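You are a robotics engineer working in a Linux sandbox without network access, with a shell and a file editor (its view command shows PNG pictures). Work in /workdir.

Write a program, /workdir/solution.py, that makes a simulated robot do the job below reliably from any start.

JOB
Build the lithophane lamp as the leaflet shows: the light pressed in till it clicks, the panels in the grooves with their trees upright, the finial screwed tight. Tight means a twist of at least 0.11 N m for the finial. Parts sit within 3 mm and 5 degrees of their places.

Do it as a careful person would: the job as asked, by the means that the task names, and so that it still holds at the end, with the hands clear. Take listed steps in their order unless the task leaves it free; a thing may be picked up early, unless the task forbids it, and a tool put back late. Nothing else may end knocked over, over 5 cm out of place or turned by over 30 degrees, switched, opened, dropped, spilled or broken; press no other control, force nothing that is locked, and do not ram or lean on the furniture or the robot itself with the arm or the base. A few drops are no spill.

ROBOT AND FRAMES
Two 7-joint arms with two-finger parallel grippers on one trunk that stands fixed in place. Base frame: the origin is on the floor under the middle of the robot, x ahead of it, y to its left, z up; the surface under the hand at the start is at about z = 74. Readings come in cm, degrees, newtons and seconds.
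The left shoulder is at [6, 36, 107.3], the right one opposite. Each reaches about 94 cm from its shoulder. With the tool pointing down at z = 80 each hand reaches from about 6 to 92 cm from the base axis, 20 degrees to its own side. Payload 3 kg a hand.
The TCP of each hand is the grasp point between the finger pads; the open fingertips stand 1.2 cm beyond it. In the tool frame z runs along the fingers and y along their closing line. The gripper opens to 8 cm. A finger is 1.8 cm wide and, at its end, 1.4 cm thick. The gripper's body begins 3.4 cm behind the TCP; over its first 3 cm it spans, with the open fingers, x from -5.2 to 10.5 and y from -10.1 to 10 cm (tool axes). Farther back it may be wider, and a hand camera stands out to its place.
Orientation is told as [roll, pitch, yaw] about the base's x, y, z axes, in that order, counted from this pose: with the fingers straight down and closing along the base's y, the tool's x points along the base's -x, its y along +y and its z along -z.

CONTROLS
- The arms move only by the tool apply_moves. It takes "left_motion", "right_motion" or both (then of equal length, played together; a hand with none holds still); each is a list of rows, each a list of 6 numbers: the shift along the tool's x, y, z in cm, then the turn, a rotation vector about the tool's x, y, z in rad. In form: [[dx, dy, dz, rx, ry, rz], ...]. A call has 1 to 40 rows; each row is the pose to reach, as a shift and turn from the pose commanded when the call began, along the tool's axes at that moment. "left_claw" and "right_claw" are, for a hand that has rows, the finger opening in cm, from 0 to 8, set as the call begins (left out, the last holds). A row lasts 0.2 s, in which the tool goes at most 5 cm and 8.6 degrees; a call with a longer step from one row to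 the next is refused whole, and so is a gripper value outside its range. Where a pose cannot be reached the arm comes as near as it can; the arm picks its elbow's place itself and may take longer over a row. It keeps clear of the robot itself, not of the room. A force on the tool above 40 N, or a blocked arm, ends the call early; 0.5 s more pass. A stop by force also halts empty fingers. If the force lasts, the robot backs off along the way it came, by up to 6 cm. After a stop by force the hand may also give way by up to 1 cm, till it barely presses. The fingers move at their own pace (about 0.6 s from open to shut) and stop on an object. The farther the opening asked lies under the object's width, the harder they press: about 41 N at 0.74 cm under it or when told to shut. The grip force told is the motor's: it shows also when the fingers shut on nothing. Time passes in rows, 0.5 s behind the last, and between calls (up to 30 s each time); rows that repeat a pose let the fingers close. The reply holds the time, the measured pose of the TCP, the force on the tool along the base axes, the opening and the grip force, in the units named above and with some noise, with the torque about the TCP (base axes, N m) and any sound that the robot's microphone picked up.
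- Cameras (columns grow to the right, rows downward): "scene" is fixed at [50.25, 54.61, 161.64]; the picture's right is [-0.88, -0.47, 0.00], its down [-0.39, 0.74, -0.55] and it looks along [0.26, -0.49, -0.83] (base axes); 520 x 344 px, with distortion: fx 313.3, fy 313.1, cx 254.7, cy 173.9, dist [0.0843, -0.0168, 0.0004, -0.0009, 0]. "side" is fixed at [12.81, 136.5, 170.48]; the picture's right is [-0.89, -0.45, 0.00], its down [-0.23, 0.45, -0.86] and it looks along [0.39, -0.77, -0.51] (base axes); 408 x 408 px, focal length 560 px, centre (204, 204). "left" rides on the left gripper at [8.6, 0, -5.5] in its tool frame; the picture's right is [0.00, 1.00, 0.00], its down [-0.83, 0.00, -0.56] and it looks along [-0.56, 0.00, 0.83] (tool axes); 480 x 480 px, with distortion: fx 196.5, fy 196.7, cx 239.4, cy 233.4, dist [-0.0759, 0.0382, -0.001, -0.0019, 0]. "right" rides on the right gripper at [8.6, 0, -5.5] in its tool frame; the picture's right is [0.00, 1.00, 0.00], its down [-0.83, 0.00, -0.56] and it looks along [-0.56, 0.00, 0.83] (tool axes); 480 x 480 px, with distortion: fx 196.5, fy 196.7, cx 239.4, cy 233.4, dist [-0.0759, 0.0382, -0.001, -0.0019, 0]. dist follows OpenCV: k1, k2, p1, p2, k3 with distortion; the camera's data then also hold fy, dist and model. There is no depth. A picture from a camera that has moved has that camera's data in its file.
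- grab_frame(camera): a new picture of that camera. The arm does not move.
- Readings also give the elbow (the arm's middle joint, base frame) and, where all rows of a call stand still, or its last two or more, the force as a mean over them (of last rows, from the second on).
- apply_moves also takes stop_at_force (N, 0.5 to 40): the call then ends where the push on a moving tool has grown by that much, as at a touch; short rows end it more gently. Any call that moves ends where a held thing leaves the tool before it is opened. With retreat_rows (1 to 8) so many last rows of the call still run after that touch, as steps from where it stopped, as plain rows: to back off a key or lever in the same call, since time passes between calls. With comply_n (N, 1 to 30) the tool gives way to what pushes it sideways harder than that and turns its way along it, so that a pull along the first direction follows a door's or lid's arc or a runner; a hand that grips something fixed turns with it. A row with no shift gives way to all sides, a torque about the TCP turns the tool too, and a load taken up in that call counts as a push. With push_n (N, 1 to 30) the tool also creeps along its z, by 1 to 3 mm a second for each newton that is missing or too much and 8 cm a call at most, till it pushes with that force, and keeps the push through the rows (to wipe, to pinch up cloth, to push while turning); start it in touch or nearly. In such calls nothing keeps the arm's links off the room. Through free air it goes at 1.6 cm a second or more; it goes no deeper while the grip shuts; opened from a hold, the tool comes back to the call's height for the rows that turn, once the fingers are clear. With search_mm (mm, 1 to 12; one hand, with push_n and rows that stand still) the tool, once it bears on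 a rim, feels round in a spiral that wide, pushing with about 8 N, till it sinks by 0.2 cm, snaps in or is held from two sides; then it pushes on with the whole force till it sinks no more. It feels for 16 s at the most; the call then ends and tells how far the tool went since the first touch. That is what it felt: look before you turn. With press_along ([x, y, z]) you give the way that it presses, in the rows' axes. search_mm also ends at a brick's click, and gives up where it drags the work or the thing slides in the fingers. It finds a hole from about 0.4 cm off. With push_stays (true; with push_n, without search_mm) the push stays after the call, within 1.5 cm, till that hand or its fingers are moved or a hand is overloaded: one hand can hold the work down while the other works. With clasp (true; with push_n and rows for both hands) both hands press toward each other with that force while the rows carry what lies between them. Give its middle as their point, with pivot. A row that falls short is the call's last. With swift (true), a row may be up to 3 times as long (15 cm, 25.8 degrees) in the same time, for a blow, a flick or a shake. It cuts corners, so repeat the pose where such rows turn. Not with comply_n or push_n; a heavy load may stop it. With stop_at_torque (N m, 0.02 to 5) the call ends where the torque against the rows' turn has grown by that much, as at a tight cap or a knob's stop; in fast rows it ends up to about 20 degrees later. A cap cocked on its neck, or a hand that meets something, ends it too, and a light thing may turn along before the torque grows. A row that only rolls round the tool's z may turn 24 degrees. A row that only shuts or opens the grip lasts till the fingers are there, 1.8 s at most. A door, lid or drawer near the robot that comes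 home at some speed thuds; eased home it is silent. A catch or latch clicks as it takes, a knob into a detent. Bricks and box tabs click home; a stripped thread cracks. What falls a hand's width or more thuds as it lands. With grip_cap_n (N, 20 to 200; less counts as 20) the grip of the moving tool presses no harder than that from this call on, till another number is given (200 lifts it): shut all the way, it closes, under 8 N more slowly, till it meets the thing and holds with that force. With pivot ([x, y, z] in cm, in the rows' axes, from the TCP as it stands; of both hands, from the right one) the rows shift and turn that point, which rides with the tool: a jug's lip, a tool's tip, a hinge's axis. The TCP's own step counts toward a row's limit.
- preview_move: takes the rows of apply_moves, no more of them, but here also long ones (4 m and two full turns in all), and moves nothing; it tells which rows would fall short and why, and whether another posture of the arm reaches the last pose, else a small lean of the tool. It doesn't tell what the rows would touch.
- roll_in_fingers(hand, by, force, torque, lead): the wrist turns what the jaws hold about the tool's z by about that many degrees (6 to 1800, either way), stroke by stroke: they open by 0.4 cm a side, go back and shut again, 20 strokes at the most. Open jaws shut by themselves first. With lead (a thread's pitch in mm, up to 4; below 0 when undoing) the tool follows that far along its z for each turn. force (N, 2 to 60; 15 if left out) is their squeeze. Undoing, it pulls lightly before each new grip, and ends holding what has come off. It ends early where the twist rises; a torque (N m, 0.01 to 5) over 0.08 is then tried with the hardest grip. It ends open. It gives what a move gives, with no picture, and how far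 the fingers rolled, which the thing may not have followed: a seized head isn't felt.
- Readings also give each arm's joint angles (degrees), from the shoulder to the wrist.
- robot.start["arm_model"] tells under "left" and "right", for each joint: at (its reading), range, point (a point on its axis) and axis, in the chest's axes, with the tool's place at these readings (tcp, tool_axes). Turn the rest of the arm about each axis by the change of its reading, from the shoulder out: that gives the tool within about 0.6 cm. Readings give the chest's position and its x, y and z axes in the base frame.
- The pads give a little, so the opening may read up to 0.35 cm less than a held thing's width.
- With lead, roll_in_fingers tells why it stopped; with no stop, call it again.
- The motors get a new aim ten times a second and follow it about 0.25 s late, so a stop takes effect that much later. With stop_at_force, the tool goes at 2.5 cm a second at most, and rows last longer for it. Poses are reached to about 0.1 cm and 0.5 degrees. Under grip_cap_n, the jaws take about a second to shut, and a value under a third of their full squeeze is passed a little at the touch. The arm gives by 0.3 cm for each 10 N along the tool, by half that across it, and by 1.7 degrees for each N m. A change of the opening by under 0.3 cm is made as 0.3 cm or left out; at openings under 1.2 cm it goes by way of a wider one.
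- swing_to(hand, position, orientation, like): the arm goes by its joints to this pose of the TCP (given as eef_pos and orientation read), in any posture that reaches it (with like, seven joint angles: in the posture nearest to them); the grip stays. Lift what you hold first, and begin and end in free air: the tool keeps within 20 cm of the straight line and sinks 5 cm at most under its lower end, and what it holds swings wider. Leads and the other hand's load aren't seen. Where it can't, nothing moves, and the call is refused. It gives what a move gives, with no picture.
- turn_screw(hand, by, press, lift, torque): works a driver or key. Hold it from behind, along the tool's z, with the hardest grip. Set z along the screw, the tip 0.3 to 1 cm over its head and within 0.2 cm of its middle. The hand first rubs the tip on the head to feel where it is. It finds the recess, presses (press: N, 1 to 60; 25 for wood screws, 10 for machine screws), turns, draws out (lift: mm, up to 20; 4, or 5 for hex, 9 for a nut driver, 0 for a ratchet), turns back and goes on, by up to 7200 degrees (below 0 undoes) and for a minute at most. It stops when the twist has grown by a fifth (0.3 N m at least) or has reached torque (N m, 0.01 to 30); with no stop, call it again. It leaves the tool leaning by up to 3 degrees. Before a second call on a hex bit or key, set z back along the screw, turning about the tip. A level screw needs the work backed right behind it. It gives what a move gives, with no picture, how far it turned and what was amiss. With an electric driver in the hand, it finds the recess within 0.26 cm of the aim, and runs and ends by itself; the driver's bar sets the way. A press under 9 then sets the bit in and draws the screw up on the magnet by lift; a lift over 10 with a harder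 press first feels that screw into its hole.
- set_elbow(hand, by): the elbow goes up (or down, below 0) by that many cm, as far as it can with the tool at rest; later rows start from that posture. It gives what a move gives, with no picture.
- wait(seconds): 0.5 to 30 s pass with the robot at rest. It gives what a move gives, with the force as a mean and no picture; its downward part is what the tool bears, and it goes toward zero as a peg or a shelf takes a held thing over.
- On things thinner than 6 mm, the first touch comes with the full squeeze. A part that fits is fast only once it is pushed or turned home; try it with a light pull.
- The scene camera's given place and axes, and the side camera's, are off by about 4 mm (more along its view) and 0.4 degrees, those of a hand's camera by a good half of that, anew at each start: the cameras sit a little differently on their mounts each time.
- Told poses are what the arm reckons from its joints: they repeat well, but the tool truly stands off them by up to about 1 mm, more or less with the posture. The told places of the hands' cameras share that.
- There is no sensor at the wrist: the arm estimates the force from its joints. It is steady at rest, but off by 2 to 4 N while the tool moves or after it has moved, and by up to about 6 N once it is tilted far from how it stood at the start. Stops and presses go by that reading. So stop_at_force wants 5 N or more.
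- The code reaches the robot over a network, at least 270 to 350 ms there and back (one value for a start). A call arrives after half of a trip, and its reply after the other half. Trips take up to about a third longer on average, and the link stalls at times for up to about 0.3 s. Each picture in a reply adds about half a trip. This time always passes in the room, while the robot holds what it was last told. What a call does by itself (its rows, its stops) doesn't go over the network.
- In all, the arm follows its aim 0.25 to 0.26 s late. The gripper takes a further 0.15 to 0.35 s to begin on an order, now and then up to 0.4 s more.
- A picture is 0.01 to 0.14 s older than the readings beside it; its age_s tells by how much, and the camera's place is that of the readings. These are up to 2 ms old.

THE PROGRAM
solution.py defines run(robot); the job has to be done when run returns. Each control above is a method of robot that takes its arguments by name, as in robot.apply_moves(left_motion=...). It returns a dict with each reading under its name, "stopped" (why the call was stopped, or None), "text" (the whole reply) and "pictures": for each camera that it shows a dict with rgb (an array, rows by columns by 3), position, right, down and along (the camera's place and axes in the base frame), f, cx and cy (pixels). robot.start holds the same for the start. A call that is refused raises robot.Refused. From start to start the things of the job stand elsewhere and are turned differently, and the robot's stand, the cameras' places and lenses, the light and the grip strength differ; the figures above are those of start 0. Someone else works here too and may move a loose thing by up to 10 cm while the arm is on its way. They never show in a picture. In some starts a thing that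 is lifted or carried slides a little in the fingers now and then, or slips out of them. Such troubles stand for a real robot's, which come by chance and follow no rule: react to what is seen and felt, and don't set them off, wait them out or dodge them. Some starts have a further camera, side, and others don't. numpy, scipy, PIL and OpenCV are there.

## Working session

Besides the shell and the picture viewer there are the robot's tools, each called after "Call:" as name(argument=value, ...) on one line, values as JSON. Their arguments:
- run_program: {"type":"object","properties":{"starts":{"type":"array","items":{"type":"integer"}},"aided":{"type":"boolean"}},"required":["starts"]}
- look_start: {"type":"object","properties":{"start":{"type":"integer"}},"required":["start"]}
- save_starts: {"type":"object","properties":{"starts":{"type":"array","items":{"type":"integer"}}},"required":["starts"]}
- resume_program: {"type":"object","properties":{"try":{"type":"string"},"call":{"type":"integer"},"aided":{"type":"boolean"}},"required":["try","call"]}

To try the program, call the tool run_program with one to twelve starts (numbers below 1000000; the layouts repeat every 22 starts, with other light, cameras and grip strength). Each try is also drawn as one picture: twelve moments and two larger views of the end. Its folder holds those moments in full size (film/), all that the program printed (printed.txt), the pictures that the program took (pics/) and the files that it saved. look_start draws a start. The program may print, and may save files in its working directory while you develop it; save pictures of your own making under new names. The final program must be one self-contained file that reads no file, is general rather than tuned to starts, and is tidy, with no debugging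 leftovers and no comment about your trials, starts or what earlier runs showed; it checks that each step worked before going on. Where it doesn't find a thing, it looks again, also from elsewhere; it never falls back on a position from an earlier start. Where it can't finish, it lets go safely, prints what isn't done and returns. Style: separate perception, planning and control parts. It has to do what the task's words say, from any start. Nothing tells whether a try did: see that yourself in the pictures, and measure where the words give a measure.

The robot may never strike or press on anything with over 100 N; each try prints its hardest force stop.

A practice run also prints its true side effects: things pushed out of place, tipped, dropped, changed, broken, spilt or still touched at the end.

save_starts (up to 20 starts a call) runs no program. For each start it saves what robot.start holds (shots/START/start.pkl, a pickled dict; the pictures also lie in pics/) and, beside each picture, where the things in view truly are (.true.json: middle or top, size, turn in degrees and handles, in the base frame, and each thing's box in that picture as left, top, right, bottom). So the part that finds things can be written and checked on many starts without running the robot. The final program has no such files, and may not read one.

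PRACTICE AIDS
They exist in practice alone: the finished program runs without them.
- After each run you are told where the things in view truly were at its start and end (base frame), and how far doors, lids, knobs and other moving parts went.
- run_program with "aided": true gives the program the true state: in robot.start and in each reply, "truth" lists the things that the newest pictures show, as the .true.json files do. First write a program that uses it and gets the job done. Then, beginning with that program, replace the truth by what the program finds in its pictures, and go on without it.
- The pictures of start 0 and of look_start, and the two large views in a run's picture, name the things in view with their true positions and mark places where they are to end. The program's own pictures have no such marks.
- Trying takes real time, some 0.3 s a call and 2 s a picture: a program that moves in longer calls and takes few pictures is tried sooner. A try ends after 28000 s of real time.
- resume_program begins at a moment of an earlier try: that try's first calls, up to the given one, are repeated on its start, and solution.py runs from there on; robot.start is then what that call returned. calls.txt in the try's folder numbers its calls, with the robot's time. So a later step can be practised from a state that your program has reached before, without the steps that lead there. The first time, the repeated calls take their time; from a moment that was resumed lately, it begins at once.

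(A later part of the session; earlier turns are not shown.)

```bash
cd /workdir && ls && wc -l src/* && cat dev/final.sh && cat src/65_scout*
```

```text
dev
pics
runs
shots
solution.py
src
start0
view
  107 src/10_geometry.py
  258 src/20_shapes.py
  206 src/30_fit.py
   84 src/40_find.py
  110 src/42_fallen.py
   94 src/45_lamp.py
  211 src/50_plan.py
  118 src/60_control.py
  145 src/65_scout.py
  140 src/67_handler.py
  189 src/70_job.py
 1662 total
cd /workdir && cat src/[0-8]*.py | python -c "
import sys,re
s=sys.stdin.read()
s=s.replace('    def note(self, *a):\n        pass\n\n','')
s=re.sub(r'(?m)^ *self\.note\(.*\n','',s)
assert 'note(' not in s
compile(s,'s','exec'); open('solution.py','w').write(s)"
class Scout:
    """Carries the hand cameras about, to find the loose parts and to measure the lamp."""

    def __init__(self, robot):
        self.link, self.bench = Link(robot), Bench()
        self.lamp = self.bench.lamp
        self.arms = {side: Arm(self.link, side) for side in SHOULDER}
        self.arm = self.arms["left"]
        self.held = None
        self.grip = None  # the pose of the held part in the tool's frame
        self.search_yaws = itertools.cycle((20, -20, 0))

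    def note(self, *a):
        pass

    def use(self, side):
        """Parks the other arm and goes on with this one."""
        if self.arm.side != side:
            self.park()
            self.arm = self.arms[side]

    def park(self):
        self.arm.travel(tool_pose((50, MIDDLE + 35 * OUTWARD[self.arm.side], TABLE + 28)))

    def take(self, choice):
        """Goes on with the arm of a chosen (side, tool pose), and gives that pose."""
        if choice is None:
            raise Trouble("no hand can get there")
        self.use(choice[0])
        return choice[1]

    def look_from(self, pose, travel=False):
        """Takes a picture from a tool pose, or from as near to it as is free and within reach."""
        arm, claw = self.arm, None if self.held else 8
        while clearance(pose, 8, self.bench.things()) < 1.5:
            pose = raised(pose, 1)
        pose = drawn_in(arm.side, pose)
        top = max(pose[2, 3], arm.aim[2, 3])
        if top > arm.aim[2, 3] and arm.gap < 7.5:
            arm.move(at_height(arm.aim, top))
        if travel or lean_of(arm.aim @ TOOL_DOWN) > 25:
            arm.travel(pose, claw=claw)
        else:
            arm.move(at_height(arm.aim, top), at_height(pose, top), pose, claw=claw)
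        view = arm.look()
        if self.held:
            view.hand = joined([view.hand, Part(self.held.shape, arm.pose @ self.grip)])
        return view

    def sweep(self, side, shapes, x=80):
        """Looks over one arm's half of the table, and notes the loose parts of these shapes."""
        self.use(side)
        views = [self.look_from(viewpoint((x, MIDDLE + y * OUTWARD[side], TABLE + 5), 0, 31, 7), travel=True)
                 for y in (34, 20, 6)]
        near, far = sorted(MIDDLE + y * OUTWARD[side] for y in (-8, 56))
        for shape in shapes:
            racked, height = shape in HOLDERS, TABLE if shape is BASE else BOARD
            found = search(views, shape, height, (45, near), (93, far), [RACK] * racked, 7 if racked else 3)
            self.bench.remember(shape, found)

    def look_for(self, lost):
        """Looks all round the place where a part was last."""
        bench, shape, spot = self.bench, lost.shape, np.r_[lost.point()[:2], BOARD]
        self.use(nearer_side(spot))
        ahead = bearing(self.arm.side, spot) + next(self.search_yaws)
        views = [self.look_from(viewpoint(spot + (0, 0, 2), ahead + yaw, 25, tilt), travel=True)
                 for yaw, tilt in ((-45, 0), (-15, 10), (15, -8), (45, 0))]
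        if shape in HOLDERS:
            found = search_fallen(views, shape, spot, bench.things())
        else:
            found = [part for height in (BOARD, TABLE)
                     for part in search(views, shape, height, spot - 13, spot + 13, bench.things())]
        if found:
            bench.loose.insert(0, max(found, key=lambda part: part.support))
            bench.lost.remove(lost)
            self.note("found", bench.loose[0])

    def find(self, shape):
        """The loose parts of a shape; looks for lost ones first, and everywhere if there is none."""
        bench = self.bench
        bench.lost = [part for part in bench.lost if bench.missing(part.shape)]
        for lost in of_shape(shape, bench.lost):
            if bench.missing(shape):
                self.look_for(lost)
        for x, side in itertools.product((80, 66), sorted(self.arms, key=lambda side: side != self.arm.side)):
            if not of_shape(shape, bench.loose):
                self.sweep(side, [shape], x)
        if not of_shape(shape, bench.loose):
            raise Trouble(f"no {shape.name} is to be seen")
        return of_shape(shape, bench.loose)

    def measure(self, part):
        """Looks at a loose part from close by, last from just above where it is to be gripped."""
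        hover = raised(self.take(plan_grasp(self.bench, part)), 4)
        swing = upright(place(hover), -np.copysign(40, wrist_roll(self.arm.side, hover))) @ shift(*-place(hover))
        views = [self.look_from(raised(swing @ hover @ shift(4), 3), travel=True), self.look_from(hover)]
        found = locate_closely(views, part, self.bench.things(part))
        self.note("measure", part)
        if not found:
            self.bench.lose(part)
            if is_racked(part):
                self.bench.forget_rack()
                self.sweep(self.arm.side, HOLDERS)
            raise Trouble(f"the {part.shape.name} is not where it was")

    def track_lamp(self, views, radius, mounts=()):
        if not self.lamp.track(views, radius, [self.held] if self.held else [], mounts):
            raise LampMoved("the lamp is not where it was")

    def search_lamp(self):
        """Looks for the lamp from above and past any held part, all round its last place."""
        for x in (12, 4, 20) if self.held else (0, -8, 8):
            views = [self.look_from(viewpoint(self.lamp.base.point() + (x, y, 5), 0, 31, 7), travel=True)
                     for y in (-7, 7)]
            if self.lamp.track(views, 13):
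                return

    def calibrate(self, side):
        """Finds how this arm's camera is mounted, from pictures of the base all round."""
        self.use(side)
        middle = self.lamp.base.point()
        centre = middle + 3 * inward(side, middle)
        stations = [(0, 20), (0, 10), (80, 10), (-85, 10), (-170, 10), (-170, 21), (-80, 21)]
        poses = [tool_pose(centre + (0, 0, z), bearing(side, middle) + yaw * OUTWARD[side]) for yaw, z in stations]
        self.arm.mount = mount = Mount()
        try:
            self.track_lamp([self.look_from(pose, travel=pose is poses[0]) for pose in poses], 1.0, [mount])
            mount.known = True
        finally:
            self.arm.mount = mount if mount.known else Mount()

    def inspect(self):
        """Measures the lamp as it stands, from two sides."""
        side, lamp = self.arm.side, self.lamp
        roofed = lamp.count(ROOF)
        height = 9 if roofed else 6 if lamp.count(POST) else 2
        yaw = yaw_of(squared(lamp.base, turn("z", bearing(side, lamp.base.point()) / 2)))
        poses = [viewpoint(lamp.base.point(z=height), yaw - angle * OUTWARD[side], 19 + 5 * roofed, 15 * roofed)
                 for angle in (0, 90)]
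        poses.sort(key=lambda pose: abs(wrap(yaw_of(pose) - yaw_of(self.arm.aim))))
        views = [self.look_from(pose, travel=length(place(pose) - place(self.arm.aim)) > 20) for pose in poses]
        self.track_lamp(views, 1.5)
        return views
```

```bash
cd /workdir && cat src/67_handler* src/70_job*
```

```text
class Handler(Scout):
    """Picks parts up and puts them in."""

    def __init__(self, robot):
        super().__init__(robot)
        self.origin = None  # the pose from which the held part was lifted
        self.disturbed = False  # whether it had been leaning or lying

    def carrying(self, pose):
        """The tool pose that puts the held part at a pose."""
        return pose @ np.linalg.inv(self.grip)

    def next_part(self, shape):
        """The first loose part that a hand can get at; should it give trouble, the others come before it."""
        parts = self.find(shape)
        for part in parts:
            if plan_grasp(self.bench, part):
                self.bench.loose.sort(key=lambda other: other is part)
                return part
        self.bench.lose(parts[-1])
        raise Trouble(f"no hand can get at the {shape.name}")

    def grasp(self, part, pose, way):
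        """Comes to a tool pose against a way and shuts the fingers; tells whether they hold the part."""
        arm, handling, above = self.arm, HANDLING[part.shape], shift(*3 * way) @ pose
        if length(to_row(relative(arm.aim, raised(above, 1))) * (1, 1, 0, 5, 5, 5)) > 2.5:
            arm.travel(raised(above, 1))
        arm.move(above, claw=handling.opening)
        if not is_lying(part.pose):
            arm.feel(pose, step=0.4)
        elif arm.feel(shift(*0.8 * way) @ pose):
            arm.feel(pose, step=0.07)
        if arm.pose[2, 3] < pose[2, 3] + (1.2 if is_lying(part.pose) else 0.4):
            arm.set_fingers(0)
        if abs(arm.gap - handling.width) < 0.4:
            return True
        arm.set_fingers(handling.opening)
        return False

    def pick(self, shape):
        """Finds, measures, grips and lifts a part of a shape."""
        bench, part = self.bench, self.next_part(shape)
        self.measure(part)
        pose = self.take(plan_grasp(bench, part))
        arm, origin = self.arm, max(grip_frames(part), key=lambda frame: frame[:3, 1] @ pose[:3, 1])
        if not self.grasp(part, pose, way_out(origin)):
            bench.lose(part)
            raise Trouble(f"the fingers missed the {shape.name}")
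        bench.loose.remove(part)
        self.held, self.origin, self.disturbed = part, origin, lean_of(origin) > 2
        self.grip = relative(arm.pose, origin)
        self.grip[1, 3] = 0  # the fingers centre the part between them
        if is_racked(part):
            bench.holders.append(Part(HOLDERS[shape], at_height(origin, BOARD)))
        elif shape is POST and lean_of(origin) < 25:
            self.origin = upright(place(origin), yaw_of(origin))  # a leaning post binds in its holder
            arm.move(self.carrying(self.origin), step=0.3)
        arm.move(shift(*3 * way_out(self.origin)) @ arm.aim, step=1)
        arm.move(at_height(arm.aim, TRAVEL_HEIGHT), step=2)

    def watch_held(self, radius):
        """Measures how the held part sits in the fingers now, and the lamp within a radius of its last place."""
        arm, held = self.arm, self.held
        if arm.gap < HANDLING[held.shape].width - 0.6:
            raise Slipped(f"the {held.shape.name} has left the fingers")
        views = [arm.look()]
        held.pose = arm.pose @ self.grip
        slide(views, held, -1.5, 0.4, self.lamp.parts)
        doubt = 3 if self.disturbed else 1
        play = spread(0.06 * doubt, 0.05, 0.2, 0.4, 0.5 * doubt, 1 if held.shape.symmetry else 0)
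        fit(views, {held: play}, self.lamp.parts)
        if is_seen(views, held):
            self.grip = relative(arm.pose, held.pose)
        held.pose = arm.pose @ self.grip
        self.track_lamp(views, radius)

    def insert(self):
        """Lowers the held part into a seat and tells which; where it meets a rim, it lifts it and aims anew."""
        arm, lamp, shape = self.arm, self.lamp, self.held.shape
        plan = plan_insertion(self.bench, arm.side, shape, self.grip)
        if plan is None:
            self.set_down()
            raise Trouble(f"the {shape.name} has to be gripped anew")
        spot, facing = plan
        hover = self.carrying(raised(facing, 2.2))
        arm.travel(at_height(hover, TRAVEL_HEIGHT))
        arm.feel(hover, step=0.5)
        for nudge in [(0, 0), (0, 0), *(0.12 * np.array(SIDES)), *(0.2 * np.array(CORNERS))]:
            self.watch_held(0.5)
            entry = Part(shape, lamp.entry_of(shape, spot) @ shift(*nudge))
            entered = self.carrying(squared(entry, facing))
            arm.feel(raised(entered, 0.5), step=0.4)
            self.note("aim", entry)
            sink = sink_of(lamp, shape, entered)
            if arm.feel(raised(entered, -min(sink, 1.5)), step=0.15) and sink > 1.5:
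                arm.feel(raised(entered, -sink), step=0.4)
            self.watch_held(0.3)
            sunk = entry.point()[2] - self.held.point()[2]
            self.note("sunk", sunk)
            if sunk > HANDLING[shape].enough:
                return spot
            arm.move(raised(arm.aim, max(sunk, 0) + 1), step=1)
        raise Trouble(f"the {shape.name} does not go in")

    def release(self):
        part, self.held = self.held, None
        self.arm.set_fingers(HANDLING[part.shape].opening)
        return part

    def set_down(self):
        """Sets the held part back where it stood, or lays one that had fallen on the bare table."""
        goal = self.carrying(self.origin)
        if lean_of(self.origin) > 30:
            choice = best_pose(lay_downs(self.arm.side, self.held.shape, self.grip), 8, self.bench.things())
            goal = choice[1] if choice else goal
        self.arm.travel(raised(goal, 3))
        self.arm.feel(goal)
        self.held.pose = goal @ self.grip
        self.bench.loose.insert(0, self.release())

    def check(self, part, spot):
        """Makes sure that a part that has been let go sits in its seat."""
        lamp = self.lamp
        part.pose = raised(lamp.entry_of(part.shape, spot), -HANDLING[part.shape].depth)
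        lamp.parts.append(part)
        try:
            views = self.inspect()
        except LampMoved:
            self.search_lamp()
            views = self.inspect()
        lamp.refine(views)
        slide(views, part, -0.2, HANDLING[part.shape].depth + 0.3, lamp.parts)
        error = length(part.point() - place(lamp.seat_of(part.shape, spot)))
        self.note("check", part, error)
        if not is_seen(views, part) or error > (0.5 if part.shape is LIGHT else 0.3):
            lamp.parts.remove(part)
            self.bench.loose.insert(0, part)
            raise Trouble(f"the {part.shape.name} does not sit in its place")


# --------------------------------------------------------------------------------------
# The job
# --------------------------------------------------------------------------------------

TIGHT = 0.11  # N m
WORK_SPOT = np.array([56.0, MIDDLE, TABLE])


class Job(Handler):
    """The leaflet's steps, and what to do when one of them goes wrong."""

    def __init__(self, robot):
        super().__init__(robot)
        self.tight = False

    def find_base(self):
        if not self.bench.loose:
            for side in ("right", "left"):
                self.sweep(side, (BASE, *HANDLING))
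        self.lamp.parts += self.find(BASE)
        self.bench.loose.remove(self.lamp.base)

    def calibrate_nearer(self):
        """Calibrates the camera of the nearer arm that still needs it."""
        sides = [side for side, arm in self.arms.items() if not arm.mount.known]
        self.calibrate(nearer_side(self.lamp.base.point(), sides))

    def install(self, shape):
        if not self.held:
            self.pick(shape)
        spot = self.insert()
        self.check(self.release(), spot)

    def over_light(self, height, opening):
        """Brings the fingers over the light, and gives the tool pose at a height over its foot."""
        frames = [upright(self.lamp.parts[1].point(z=height), yaw) for yaw in symmetric_yaws(LIGHT)]
        pose = self.take(best_pose(approaches(frames, TABLE + 8), opening, self.bench.loose))
        self.arm.move(at_height(pose, self.arm.aim[2, 3]), raised(pose, 2), claw=opening)
        self.arm.set_fingers(opening)
        self.track_lamp([self.arm.look()], 0.3)
        return pose

    def click_light(self):
        """Presses the light harder and harder with the shut fingers until it is heard to take."""
        touch = self.over_light(LIGHT.height + 1.2, 0)
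        arm = self.arm
        arm.feel(raised(touch, 0.2))
        for depth in np.arange(0.3, 3, 0.25):
            arm.feel(raised(touch, -depth), step=0.07, force=25)
            if self.link.latched or arm.force > 35:
                break
        self.note("click", self.link.latched, depth, arm.reading("force"))
        arm.move(raised(touch, 2), step=0.5)
        if not self.link.latched:
            raise Trouble("the light has not clicked")

    def fetch_base(self):
        """Carries the base by its light to where both hands reach it."""
        grasp = self.over_light(2.4, 6)
        arm, base = self.arm, self.lamp.base
        arm.feel(at_height(grasp, base.point(z=BASE.height)[2] + 0.05 + tip_drop(grasp)), step=0.2)
        arm.set_fingers(0)
        start = arm.pose
        grip = relative(start, base.pose)
        spot = max((WORK_SPOT + (0, y, 0) for y in (0, -6, 6)),
                   key=lambda spot: min([15] + [length(part.point() - spot) for part in self.bench.loose]))
        goal = upright(spot, 90 * round(yaw_of(base.pose) / 90)) @ np.linalg.inv(grip)
        try:
            arm.move(raised(start, 1.5), step=0.5)
            arm.move(shift(-np.clip(start[0, 3] - spot[0], 0, 10)) @ raised(start, 1.5), raised(goal, 1.5), step=1.5)
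            arm.feel(raised(goal, 0.2), step=0.1)
        finally:
            self.lamp.move_to(upright((*place(arm.pose @ grip)[:2], TABLE), yaw_of(arm.pose @ grip)))
            arm.set_fingers(6)
            self.inspect()

    def start_finial(self):
        """Sets the finial on its stud and turns it till the thread has taken."""
        if not self.held:
            self.pick(FINIAL)
        self.insert()
        self.lamp.parts.append(self.held)
        self.held = None
        self.arm.roll(360, 1.45 * TIGHT)
        self.watch_finial()

    def watch_finial(self):
        """Measures the finial on its stud; tells how far it stands above its seat."""
        views, finial = [self.arm.look()], self.lamp.parts[-1]
        self.track_lamp(views, 2.4)
        slide(views, finial, -0.8, 0.3)
        fit(views, {finial: spread(0.1, 0.1, 0.2, 1, 1, 0)}, self.lamp.parts)
        if not is_seen(views, finial):
            self.lamp.parts.remove(finial)
            raise Trouble("the finial is not on its stud")
        return local(self.lamp.seat_of(FINIAL, (0, 0)), finial.point())[2]

    def tighten_finial(self):
        """Runs the finial down, then turns it on until the measured twist is well over what is asked."""
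        arm, finial = self.arm, self.lamp.parts[-1]
        yaw = bearing(arm.side, finial.point()) - 10 * OUTWARD[arm.side]

        def grasp():
            return tool_pose(finial.point(z=1.5), yaw)

        if length(place(grasp()) - place(arm.aim)) > 1.5:
            arm.travel(raised(grasp(), 2.5))
        for _ in range(10):
            arm.move(grasp(), step=1)
            resisted = arm.roll(540, 1.45 * TIGHT)
            gap = self.watch_finial()
            self.note("roll", resisted, gap)
            if resisted and gap < 0.3:
                break
        else:
            raise Trouble("the finial does not run down its stud")
        for degrees in (6, 8, 12, 20, 30, 45):
            arm.move(grasp(), step=1)
            twist = arm.twist(degrees)
            self.watch_finial()
            self.note("twist", twist)
            if twist > 1.3 * TIGHT:
                self.check(self.lamp.parts.pop(), (0, 0))
                self.tight = True
                return
        raise Trouble("the finial does not get tight")

    def open_steps(self):
        """The names and actions of the steps that are still to do, in their order."""
        count, known = self.lamp.count, [arm.mount.known for arm in self.arms.values()]
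        near = count(POST) or count(BASE) and self.lamp.base.point()[0] < WORK_SPOT[0] + 4
        steps = [("find the base", count(BASE), self.find_base),
                 ("measure the base", any(known), self.calibrate_nearer),
                 ("put the light in", count(LIGHT), lambda: self.install(LIGHT)),
                 ("press the light till it clicks", self.link.latched or count(POST), self.click_light),
                 ("bring the base within reach", near, self.fetch_base),
                 ("measure the base with the other hand", all(known), self.calibrate_nearer),
                 ("put the posts in", count(POST) == 4, lambda: self.install(POST)),
                 ("put the panels in", count(PANEL) == 4, lambda: self.install(PANEL)),
                 ("put the roof on", count(ROOF), lambda: self.install(ROOF)),
                 ("start the finial on its stud", count(FINIAL), self.start_finial),
                 ("screw the finial tight", self.tight, self.tighten_finial)]
        return [(name, action) for name, done, action in steps if not done]

    def recover(self, trouble):
        """Brings what is known up to date after a trouble."""
        if isinstance(trouble, Slipped) and self.held:
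            part = self.release()
            part.pose = self.arm.pose @ self.grip
            self.bench.lost[:0] = [Part(part.shape, part.pose), Part(part.shape, self.origin)]
            if self.lamp.covers(part.point()):
                self.check(part, self.lamp.free_spots(part.shape, part.point())[-1])
        if isinstance(trouble, LampMoved):
            self.search_lamp()

    def work(self):
        """Takes one step after another until all are done or too many go wrong."""
        troubles, total = [], 0
        while self.open_steps() and len(troubles) < 8 and total < 30:
            name, action = self.open_steps()[0]
            try:
                if troubles:
                    self.recover(troubles[-1])
                action()
                troubles = []
            except Trouble as trouble:
                print(f"{name}: {trouble}")
                self.note("trouble", name, trouble)
                troubles.append(trouble)
                total += 1

    def clear_hands(self):
        """Sets down whatever is still held and takes the hand away."""
        for _ in range(3):
            try:
                if self.held:
                    self.set_down()
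                self.park()
                return
            except Trouble as trouble:
                print(f"clear the hands: {trouble}")


def run(robot):
    job = Job(robot)
    job.work()
    job.clear_hands()
    undone = [name for name, _ in job.open_steps()]
    print("Not done: " + "; ".join(undone) if undone else "The lamp is built.")
```

```bash
cd /workdir && cat src/40_find* src/42_fallen* src/45_lamp*
```

```text
def grid(low, high, step):
    """Level shifts that cover a rectangle."""
    return np.mgrid[low[0]:high[0] + 1e-6:step, low[1]:high[1] + 1e-6:step, 0:1].reshape(3, -1).T


def square(radius, step):
    return grid((-radius, -radius), (radius, radius), step)


def search(views, shape, height, low, high, others=(), count=4):
    """The likeliest parts of this shape that stand at a height within a rectangle, best first."""
    spots = grid(low, high, 1.2)
    colours = colour_scores(views, Part(shape, shift(z=height)), spots)
    chosen = np.argsort(-colours)[:900]
    chosen = chosen[colours[chosen] > max(0.2, 0.6 * colours.max())]
    fine = grid((-0.45, -0.45), (0.45, 0.45), 0.3)
    blocks = spots[chosen] // 7.2
    width = length(shape.edges[:, :2]).max()
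    candidates = []
    for block in np.unique(blocks, axis=0):
        members = chosen[np.all(blocks == block, axis=1)]
        middle = spots[members].mean(axis=0)
        shifts = (spots[members, None] + fine - middle).reshape(-1, 3)
        for yaw in np.arange(0, shape.symmetry or 1, min(15, 40 / width)):
            part = Part(shape, upright(middle + (0, 0, height), yaw))
            scores = edge_scores(views, part, shifts, others, most=100).reshape(len(members), -1)
            candidates += [(row.max() * (0.5 + colours[member]), *(spots[member] + fine[row.argmax()])[:2], yaw)
                           for member, row in zip(members, scores)]
    found, tried = [], []
    for _, x, y, yaw in sorted(candidates, reverse=True):
        if len(found) < count and all(length(spot - (x, y)) > 2.2 for spot in tried):
            part = Part(shape, upright((x, y, height), yaw))
            found.append(part if relocate(views, part, 1.0, 0.02, others) else None)
            tried += [np.array([x, y]), part.point()[:2]]
    return [part for part in found if part]


def picture_contrast(views, panel):
    """How much brighter than the sky the moon is, and how much darker the treetops are."""
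    moon = [(y, MOON_HEIGHT) for y in (-0.5, 0.5, -1.4, 1.4)]
    trees = [(y, 2.9) for y in (-1, 1, 0, 0)]
    ratios = []
    for view in views:
        x = 0.15 * np.sign(local(panel.pose, place(view.pose))[0])
        for spots in (moon, trees):
            points = apply(panel.pose, [(x, y, z) for y, z in spots])
            if view.shows(points).all():
                levels = np.log(length(sample(view.image, view.project(points))[0]) + 10)
                ratios.append(min(levels[:2] - levels[2:]))
    return np.median(ratios) if ratios else 0.0


def looks_right(views, part):
    """Whether the part's colour is there, and a panel's picture the right way up."""
    return colour_scores(views, part)[0] > 0.25 and (part.shape is not PANEL or picture_contrast(views, part) > 0.02)


def is_seen(views, part):
    return part.support > 0.12 and looks_right(views, part)


def snap(views, part, shifts, yaws=(0,), others=()):
    """Moves a part by that shift and yaw at which its edges are borne out best."""
    trials = [Part(part.shape, part.pose @ turn("z", yaw)) for yaw in yaws]
    scores = np.array([edge_scores(views, trial, shifts, others, most=200) for trial in trials])
    trial, best = np.unravel_index(scores.argmax(), scores.shape)
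    part.pose = shift(*shifts[best]) @ trials[trial].pose


def slide(views, part, low, high, others=()):
    """Moves a part along its axis, by low to high, to where its edges are borne out best."""
    way = part.pose[:3, 2]
    shifts = np.arange(low, high, 0.04)[:, None] * way
    part.pose = shift(*shifts[edge_scores(views, part, shifts, others, way=way).argmax()]) @ part.pose


def relocate(views, part, radius, height_spread, others=()):
    """Fits a standing part within a radius of its last place; tells whether it is there."""
    yaws = range(-42, 43, 7) if part.shape is POST else range(-6, 7, 3) if part.shape.symmetry else [0]
    snap(views, part, square(radius, 0.1), yaws, others)
    fit(views, {part: spread(0.2, 0.2, height_spread, 0.2, 0.2, 5 if part.shape.symmetry else 0)}, others)
    return is_seen(views, part)


def directions(count, lowest):
    """Unit vectors spread evenly over the sphere, from straight up down to a height."""
    k = np.arange(count) + 0.5
    z, angle = 1 - (1 - lowest) * k / count, k * np.pi * (3 - np.sqrt(5))
    return np.c_[np.sqrt(1 - z * z)[:, None] * np.c_[np.cos(angle), np.sin(angle)], z]


def attitudes(shape, step=7.5):
    """All ways that a shape can be turned, from upright to a little past lying."""
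    for axis in directions(round(27000 / step ** 2), -0.3):
        swing = from_row(np.r_[0, 0, 0, swing_to(axis)])
        for spin in np.arange(0, shape.symmetry or 1, step * 4 / length(shape.edges[:, :2]).max()):
            yield swing @ turn("z", spin) @ shift(z=-shape.height / 2)


class Volume:
    """For each cell of the space round a spot, how well the pictures bear out an edge or a colour there."""

    CELL, RADIUS, MARGIN, LEVELS = 0.3, 18.0, 6.0, 13
    WAYS = directions(50, 0)

    def __init__(self, views, spot, colour, others):
        self.corner = np.r_[spot[:2] - self.RADIUS, TABLE - 0.3]
        self.size = np.round(np.array([2 * self.RADIUS, 2 * self.RADIUS, 15.5]) / self.CELL).astype(int)
        cells = self.corner + np.indices(self.size).reshape(3, -1).T * self.CELL
        layers = np.zeros((len(self.WAYS) + 1, len(cells)), np.float32)
        for view in views:
            pixels, rates = view.project(cells), view.rates(cells)
            for layer, way in zip(layers, self.WAYS):
                layer += view.evidence(pixels, (way @ rates)[:, ::-1] * (1, -1), wide=True)
            layers[-1] += view.likeness(cells, colour)
        for part in others:
            layers[:, part.encloses(cells, 0.5)] = -0.2
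        self.layers = layers.reshape(-1, *self.size).transpose(0, 3, 1, 2).copy() / len(views)

    def best_place(self, shape, attitude):
        """The best score of a shape that rests on or a little over the table, so turned, and its pose there."""
        edges = shape.edges[np.linspace(0, len(shape.edges) - 1, 70).astype(int)]
        points = apply(attitude, np.vstack([edges[:, :3], shape.inside()]))
        ways = abs(edges[:, 3:] @ attitude[:3, :3].T @ self.WAYS.T).argmax(axis=1)
        lift = np.array([self.MARGIN, self.MARGIN, -apply(attitude, shape.edges[:, :3])[:, 2].min()])
        span = self.size[0] - round(2 * self.MARGIN / self.CELL)
        sums = np.zeros((2, self.LEVELS, span, span), np.float32)
        cells = np.round((points + lift) / self.CELL).astype(int)
        for way, (x, y, z) in itertools.zip_longest(ways, cells, fillvalue=-1):  # the last layer holds the colour
            sums[int(way < 0)] += self.layers[way, z:z + self.LEVELS, x:x + span, y:y + span]
        scores = sums[0] / len(ways) * (0.5 + sums[1] / (len(points) - len(ways)))
        z, x, y = np.unravel_index(scores.argmax(), scores.shape)
        return scores.max(), shift(*self.corner + lift + np.array([x, y, z]) * self.CELL) @ attitude


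def settle(views, part, others, shakes):
    """Fits a part that may lie any way, shaking it out of poor fits; tells whether it is there."""
    middle = shift(z=part.shape.height / 2)
    play = spread(0.25, 0.25, 0.25, 4, 4, 16 if part.shape is POST else 4 if part.shape.symmetry else 0)
    shaker = np.random.default_rng(0)
    part.support = -1
    for shake in range(shakes + 1):
        jolt = from_row(shaker.normal(0, play) * bool(shake))
        trial = Part(part.shape, part.pose @ middle @ jolt @ np.linalg.inv(middle))
        fit(views, {trial: 1.5 * play}, others, 4)
        slide(views, trial, -1.5, 1.5, others)
        fit(views, {trial: play}, others)
        if trial.support > part.support:
            part.pose, part.support = trial.pose, trial.support
    return is_seen(views, part)


def locate_closely(views, part, others):
    """Fits a part near its last pose, standing if it can be; tells whether the last picture shows it there."""
    shape, top = part.shape, part.point(z=part.shape.height)
    trials = []
    if lean_of(part.pose) < 5:
        trials.append(Part(shape, upright(top, yaw_of(part.pose)) @ shift(z=-shape.height)))
        relocate(views, trials[0], 1.5, 0.3, others + [RACK] * (shape in HOLDERS))
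    if not trials or trials[0].support < (0.23 if shape is POST else 0.2):
        tips = SIDES + CORNERS if trials and shape is POST else []
        for tip in [(0, 0), *tips]:
            trials.append(Part(shape, part.pose @ turn("xy", 14 * np.array(tip))))
            settle(views, trials[-1], others, 1 if tips else 8)
    best = max(trials, key=lambda trial: trial.support)
    if not is_seen(views, best) or edge_scores(views[-1:], best, others=others)[0] < 0.14:
        return False
    part.pose, part.support = best.pose, best.support
    return True


def has_room(part, others):
    """Whether a part lies neither in the table nor in another part."""
    middle = part.point(z=part.shape.height / 2)
    return part.edge_points()[:, 2].min() > TABLE - 0.5 and not any(other.encloses(middle) for other in others)


def search_fallen(views, shape, spot, others):
    """The parts of this shape that stand, lean or lie near the spot where one fell, best first."""
    volume = Volume(views, spot, shape.colour, others)
    candidates = sorted((volume.best_place(shape, attitude) for attitude in attitudes(shape)), key=lambda c: -c[0])
    tried, found = [], []
    for _, pose in candidates[:2000]:
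        part = Part(shape, pose)
        ends = apply(pose, [(0, 0, 0), (0, 0, shape.height)])
        if len(tried) < 12 and all(length(ends - other).max() > 1.2 for other in tried) and looks_right(views, part):
            tried.append(ends)
            if shape is POST and lean_of(pose) > 75 and length(ends[1] - spot) < length(ends[0] - spot):
                part.pose = pose @ shift(z=shape.height) @ turn("x", 180)  # a post topples away from its foot
            if settle(views, part, others, 2) and has_room(part, others):
                found.append(part)
    return sorted(found, key=lambda part: -part.support)


class Lamp:
    """The base and what has been built onto it, in that order."""

    def __init__(self):
        self.parts = []

    @property
    def base(self):
        return self.parts[0]

    def count(self, shape):
        return len(of_shape(shape, self.parts))

    def covers(self, point):
        return bool(self.parts) and abs(local(self.base.pose, point)[:2]).max() < 6

    def move_to(self, pose):
        change = pose @ np.linalg.inv(self.base.pose)
        for part in self.parts:
            part.pose = change @ part.pose

    def track(self, views, radius, others=(), mounts=()):
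        """Fits the lamp near its last place, and with it any camera mounts; tells whether it is there."""
        whole = joined(self.parts)
        if radius > 2:
            snap(views, whole, square(radius, 0.3), range(-45, 46, 4), others)
            radius = 1
        snap(views[:2], whole, square(radius, 0.1), np.arange(-8 * radius, 8 * radius + 1, 2), others)
        free = {mount: spread(0.2, 0.2, 0.35, 0.25, 0.25, 0.25) for mount in mounts}
        fit(views, {whole: spread(0.5, 0.5, 0.05, 0.1, 0.1, 3), **free}, others, 14 if mounts else 0)
        if min(edge_scores([view], whole, others=others)[0] for view in views) < 0.125:
            return False
        self.move_to(whole.pose)
        return True

    def refine(self, views):
        """Fits each built part within the play of its seat."""
        fit(views, {part: spread(0.1, 0.1, 0.1, 0.7, 0.7, 2 if part.shape.symmetry else 0) for part in self.parts[1:]},
            [self.base])

    def seat_of(self, shape, spot):
        """Where a part belongs."""
        x, y = spot
        return self.base.pose @ upright((x * POST_PITCH, y * POST_PITCH, HANDLING[shape].seat), 90 * (y != 0))

    def free_spots(self, shape, point):
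        """The seats for a shape that are still empty, those farthest from a point first, above all sideways."""
        spots = {POST: CORNERS, PANEL: SIDES}.get(shape, [(0, 0)])
        seats = {spot: place(self.seat_of(shape, spot)) for spot in spots}
        taken = [part.point() for part in of_shape(shape, self.parts)]
        return sorted((spot for spot in spots if all(length(foot - seats[spot]) > 2 for foot in taken)),
                      key=lambda spot: -length((seats[spot] - point) * (1, 1.5, 0)))

    def entry_of(self, shape, spot):
        """Where a part enters its seat, going by the parts that guide it as they stand."""
        entry = raised(self.seat_of(shape, spot), HANDLING[shape].depth)
        kind, count = {PANEL: (POST, 2), ROOF: (POST, 4), FINIAL: (ROOF, 1)}.get(shape, (None, 0))
        tops = sorted((part.point(z=kind.height) for part in of_shape(kind, self.parts)),
                      key=lambda top: length(top - place(entry)))
        if tops:
            entry[:2, 3] = np.mean(tops[:count], axis=0)[:2]
        return entry


class Bench:
    """What is known of the table: the lamp, the loose parts, emptied holders, and where parts were lost."""

    def __init__(self):
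        self.lamp, self.loose, self.holders, self.lost = Lamp(), [], [], []

    def things(self, *but):
        return [part for part in self.loose + self.lamp.parts + self.holders if part not in but]

    def missing(self, shape):
        return (4 if shape in HOLDERS else 1) - len(of_shape(shape, self.things()))

    def remember(self, shape, found):
        """Keeps the best sightings apart from the lamp, as many as there are such parts left, the nearest first."""
        sightings = found + of_shape(shape, self.loose)
        self.loose = [part for part in self.loose if part.shape is not shape]
        for part in sorted(sightings, key=lambda part: -part.support):
            apart = all(length(part.point() - other.point()) > 3 for other in of_shape(shape, self.loose))
            if apart and self.missing(shape) and not self.lamp.covers(part.point()):
                self.loose.append(part)
        self.loose.sort(key=lambda part: part.point()[0])

    def lose(self, part):
        self.loose.remove(part)
        self.lost.insert(0, part)

    def forget_rack(self):
        self.loose, self.holders = [part for part in self.loose if not is_racked(part)], []
```

```bash
cd /workdir && cat src/50_plan* src/60_control*
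```

```text
# --------------------------------------------------------------------------------------
# Planning
# --------------------------------------------------------------------------------------

SHOULDER = {"left": np.array([6.0, 36.0, 107.3]), "right": np.array([6.0, -36.0, 107.3])}
OUTWARD = {"left": 1, "right": -1}
ELBOW_RISE = np.array([0.0, 0.0, 25.0])
ARM_LENGTH = 70.5
ROW_TURN = 7.5
TRAVEL_HEIGHT = TABLE + 22.5
MIDDLE = 4.0
CAMERA_PLACE = np.array([8.6, 0.0, -5.5])
CAMERA_AXIS = np.array([-0.56, 0.0, 0.83])


def tool_pose(position, yaw=0.0, tilt=0.0):
    """Fingers down and the camera on the robot's side; tilt swings the fingers outward."""
    return upright(position, yaw) @ turn("y", -tilt) @ TOOL_DOWN


def bearing(side, position):
    return heading(position - SHOULDER[side])


def nearer_side(position, sides=SHOULDER):
    return min(sides, key=lambda side: length(position - SHOULDER[side]))


def wrist_roll(side, pose):
    """About how far the last joint stands from the middle of its range."""
    return wrap(heading(local(pose, SHOULDER[side] + ELBOW_RISE)) + 45 * OUTWARD[side])


def stretch(side, pose):
    """The distance from the shoulder to the wrist."""
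    x, y, z = local(pose, SHOULDER[side])
    return np.hypot(np.hypot(x, y) - 8.8, z + 20.7)


def inward(side, position):
    """The level direction from a position to the shoulder."""
    return unit((SHOULDER[side] - position) * (1, 1, 0))


def reachable(side, pose, reserve=0):
    return (stretch(side, pose) < ARM_LENGTH - reserve and abs(wrist_roll(side, pose)) < 155
            and pose[:3, 2] @ inward(side, place(pose)) > -0.68)


def drawn_in(side, pose):
    """The pose, brought nearer if the arm is too short for it."""
    return shift(*1.1 * max(stretch(side, pose) - ARM_LENGTH, 0) * inward(side, place(pose))) @ pose


def straight_path(side, start, goal, step):
    """Poses from start to goal, one for each row, turning the way that the wrist allows."""
    change = relative(start, goal)
    rolls = wrist_roll(side, start), wrist_roll(side, goal)

    def poses(count):
        for share in np.arange(1, count + 1) / count:
            pose = start @ from_row(share * np.r_[place(change), swing_to(change[:3, 2])])
            yield pose @ turn("z", wrist_roll(side, pose) - np.interp(share, (0, 1), rolls))

    fastest = 10 * max(length(to_row(relative(*pair))[3:]) for pair in itertools.pairwise([start, *poses(10)]))
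    return list(poses(int(max(length(place(change)) / step, np.degrees(fastest) / ROW_TURN)) + 1))


def viewpoint(target, yaw, distance, tilt=0.0):
    """The tool pose that aims the hand camera at a point."""
    return tool_pose(target, yaw, tilt) @ shift(*-(CAMERA_PLACE + distance * CAMERA_AXIS))


def floor_at(points):
    """The height that the gripper's body stays above: bare table nearby, then the boards, and things all round."""
    x, y = points[:, 0], points[:, 1]
    return TABLE + np.where(x < 66, 0, np.where((x < 95) & (y > -36.5), 2.4, 9))


def tip_drop(pose):
    """How far the fingertips reach below the TCP."""
    return 1.2 * abs(pose[2, 2]) + 0.9 * abs(pose[2, 0])


def clearance(pose, opening, obstacles):
    """The least distance from the gripper to the edges of some parts, and from its body to the floor."""
    points = local(pose, np.vstack([(0, 0, 0), *(part.edge_points() for part in obstacles)]))
    points[:, 1] = abs(points[:, 1])
    body = [((-5.2, -10.1, -40), (3.5, 10.1, -3.4)), ((0, -3.5, -40), (10.5, 3.5, -3.4))]
    fingers = [((-1.2, 0, -3.4), (1.2, opening / 2 + 3.5, -1.0)), ((-0.9, 0, -1.0), (0.9, opening / 2 + 1.4, 1.2))]
    corners = apply(pose, [corner for box in body for corner in itertools.product(*zip(*box))])
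    return min(np.min(corners[:, 2] - floor_at(corners)),
               *(length(points - np.clip(points, low, high)).min() for low, high in body + fingers))


def best_pose(options, opening, obstacles, suits=None):
    """Of some (side, tool pose) that suit, the one that is clear of things, near to plumb and easy to reach."""
    rated = []
    for side, pose in options:
        room = min(clearance(pose, opening, obstacles), 1.5)
        off_line = (wrist_roll(side, pose) - 35 * OUTWARD[side]) / 70
        cost = lean_of(pose @ TOOL_DOWN) / 10 + off_line ** 2 + length(place(pose) - SHOULDER[side]) / 10
        if room > 0.05:
            rated.append((cost - 3 * room, (side, pose)))
    return next(filter(suits, (option for _, option in sorted(rated, key=lambda rating: rating[0]))), None)


def approaches(frames, top, tilts=range(-60, 53, 4), bite=2.0):
    """Every (side, tool pose) at some frames that comes from above and can be lifted to a height.

    The fingertips go no farther than bite below a frame.
    """
    for side, frame, tilt in itertools.product(SHOULDER, frames, tilts):
        pose = frame @ tool_pose((0, 0, 0), tilt=tilt)
        pose = raised(pose, max(tip_drop(pose) - bite, 0))
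        if pose[2, 2] < -0.6 and reachable(side, pose) and reachable(side, at_height(pose, top)):
            yield side, pose


def is_lying(pose):
    return lean_of(pose) > 55


def bite_of(part):
    return {POST: 0.6, PANEL: 0.35}.get(part.shape, 2.0) if is_lying(part.pose) else 2.0


def grip_frames(part):
    """A part's poses with y along each line that the fingers can close on; they roll a lying post level."""
    pose = part.pose
    if part.shape is POST and is_lying(pose):
        pose = pose @ turn("z", wrap(heading(pose[2]), 90))
    return [pose @ turn("z", yaw) for yaw in symmetric_yaws(part.shape)]


def grasps(part):
    """The ways to take a part so that it can be put in."""
    frames = [frame @ shift(z=HANDLING[part.shape].grip) for frame in grip_frames(part)]
    return approaches(frames, TRAVEL_HEIGHT, bite=bite_of(part))


def makeshift_grasps(part):
    """The ways to take a fallen part anywhere along its length."""
    heights = np.arange(1, part.shape.height) if is_lying(part.pose) else []
    frames = [frame @ shift(z=z) for frame in grip_frames(part) for z in heights]
    return approaches(frames, TRAVEL_HEIGHT, range(-180, 180, 10), bite_of(part))


def is_ready(shape, grip):
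    """Whether a part is held near its top, and so that the hand comes from above when it is upright."""
    return local(grip, (0, 0, 0))[2] > HANDLING[shape].grip - 1 and grip[2, 2] < -0.45


def sink_of(lamp, shape, entered):
    """How far the tool may go down from the pose at which a held part enters its seat."""
    lowest = lamp.base.point(z=HANDLING[shape].rim)[2] + 0.15 + tip_drop(entered)
    return min(HANDLING[shape].depth - 0.05, entered[2, 3] - lowest)


def plan_insertion(bench, side, shape, grip, reserve=0):
    """The first free seat that a part can be put into as it is gripped, and its pose on entering, if there is any."""
    lamp, obstacles = bench.lamp, bench.loose if shape in (LIGHT, FINIAL) else bench.things()
    for spot in lamp.free_spots(shape, SHOULDER[side]):
        ways = [lamp.entry_of(shape, spot) @ turn("z", yaw) @ np.linalg.inv(grip) for yaw in symmetric_yaws(shape)]
        ends = [(side, raised(pose, -sink_of(lamp, shape, pose))) for pose in ways if reachable(side, pose, reserve)]
        choice = best_pose(ends, 0, obstacles)
        if choice and is_ready(shape, grip):
            return spot, at_height(choice[1], ways[0][2, 3]) @ grip
    return None


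def plan_grasp(bench, part):
    """The best (side, tool pose) to take a loose part, if it can be so that it goes in without a new grip."""
    def goes_in(option):
        return plan_insertion(bench, option[0], part.shape, relative(option[1], part.pose), reserve=1)

    opening, obstacles = HANDLING[part.shape].opening, bench.things(part)
    return (best_pose(grasps(part), opening, obstacles, goes_in)
            or best_pose(makeshift_grasps(part), opening, obstacles)
            or best_pose(makeshift_grasps(part), opening, bench.things(part, *bench.holders))
            or best_pose(grasps(part), opening, obstacles))


def lay_downs(side, shape, grip):
    """The ways to lay a held post or panel on the bare table so that it can be taken anew."""
    height = TABLE + shape.edges[:, 0].max()
    for yaw, tip in itertools.product(range(0, 360, 30), (-90, 90)):
        middle = upright((54, MIDDLE + 25 * OUTWARD[side], height), yaw) @ turn("y", tip)
        lying = Part(shape, middle @ shift(z=-shape.height / 2))
        pose = lying.pose @ np.linalg.inv(grip)
        if pose[2, 2] < -0.6 and reachable(side, pose) and any(hand == side for hand, _ in grasps(lying)):
            yield side, pose


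def way_out(frame):
    """The direction in which a part is lifted, and against which the fingers come to it."""
    return unit((0, 0, 1) - frame[2, 1] * frame[:3, 1]) if is_lying(frame) else frame[:3, 2]


def symmetric_yaws(shape):
    return range(0, 360, shape.symmetry or 15)


def squared(part, pose):
    """The same pose of a symmetric part, told so that its y axis lies nearest to that of another pose."""
    change = yaw_of(relative(part.pose, pose))
    if part.shape.symmetry:
        change -= wrap(change, part.shape.symmetry)
    return part.pose @ turn("z", change)


# --------------------------------------------------------------------------------------
# Control
# --------------------------------------------------------------------------------------

class Trouble(Exception):
    """A step did not go as planned."""


class Slipped(Trouble):
    """The held part has left the fingers."""


class LampMoved(Trouble):
    """The lamp does not stand where it was last seen."""


class Link:
    """The robot, its latest readings, and whether the last catch that was heard took or let go."""

    def __init__(self, robot):
        self.robot, self.readings, self.latched = robot, dict(robot.start), False

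    def call(self, control, **arguments):
        try:
            reply = getattr(self.robot, control)(**arguments)
        except self.robot.Refused as refusal:
            raise Trouble(f"the robot refused: {refusal}") from refusal
        self.readings.update(reply)
        for sound in re.findall("snap|click|pop", str(reply.get("heard"))):
            self.latched = sound != "pop"
        return reply


class Arm:
    """One arm with its gripper and camera. aim is the pose that it was last told to hold."""

    def __init__(self, link, side):
        self.link, self.side, self.mount = link, side, Mount()
        self.aim = self.pose

    def reading(self, name):
        return np.array(self.link.readings[f"{self.side}_{name}"])

    @property
    def pose(self):
        return shift(*self.reading("eef_pos")) @ turn("xyz", self.reading("orientation")) @ TOOL_DOWN

    @property
    def gap(self):
        return float(self.reading("finger_gap"))

    @property
    def force(self):
        return length(self.reading("force"))

    def look(self):
        picture = self.link.call("grab_frame", camera=self.side)["pictures"][self.side]
        return View(picture, self.mount, Part(hand_shape(self.gap), self.pose))

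    def _play(self, poses, claw=None, **options):
        """Sends one call; tells whether it ran to its end rather than to a touch."""
        options[f"{self.side}_motion"] = [to_row(relative(self.aim, pose)).round(5).tolist() for pose in poses]
        if claw is not None:
            options[f"{self.side}_claw"] = claw
        stopped = self.link.call("apply_moves", **options)["stopped"]
        error = to_row(relative(poses[-1], self.pose))
        if self.force > 8 and not stopped:
            self.aim = poses[-1]
        elif stopped or length(error[:3]) > 0.45 or length(error[3:]) > 0.02:
            self.aim = self.pose
        elif not np.allclose(self.aim, poses[-1]):
            self.aim = poses[-1] @ from_row(error / 3)
        if stopped and "left the tool" in stopped:
            raise Slipped("the part slipped out of the fingers")
        if stopped and "stop_at_force" not in options:
            raise Trouble(f"the {self.side} hand met something")
        return not stopped

    def move(self, *goals, step=3.5, **options):
        poses = [self.aim]
        for goal in goals:
            poses += straight_path(self.side, poses[-1], goal, step) + [goal]
        return all(self._play(straight_path(self.side, self.aim, poses[k], step) + poses[k + 1:k + 21], **options)
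                   for k in range(1, len(poses), 21))

    def set_fingers(self, opening):
        """Shuts or opens the fingers; where they open against something, they come off it again."""
        self._play([self.aim] * 6, claw=opening)
        if self.gap < opening - 0.3:
            self._play([self.aim] * 6, claw=max(self.gap - 0.5, 0))

    def feel(self, goal, step=0.3, force=6):
        """Moves slowly until it touches something; tells whether it came through without."""
        return self.move(goal, step=step, stop_at_force=force)

    def travel(self, goal, **options):
        """Goes up, across above everything on the table, and down."""
        height = max(TRAVEL_HEIGHT, min(goal[2, 3], self.aim[2, 3]))
        over = [at_height(pose, max(height, pose[2, 3])) for pose in (self.aim, goal)]
        self.move(*over, goal, **options)

    def roll(self, degrees, torque):
        """Screws what is between the fingers down; tells whether it came to resist."""
        reply = self.link.call("roll_in_fingers", hand=self.side, by=degrees, force=15, torque=torque, lead=1.25)
        self.aim = self.pose
        return bool(reply["stopped"])

    def twist(self, degrees):
        """Turns what is between the fingers a little, lets go, and tells the twist that it held against."""
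        self.set_fingers(0)
        self._play([self.aim @ turn("z", angle) for angle in np.linspace(0, degrees, 12)])
        self.link.call("wait", seconds=1)
        loaded = self.reading("torque")[2]
        self.set_fingers(4)
        self.link.call("wait", seconds=1)
        return loaded - self.reading("torque")[2]
```

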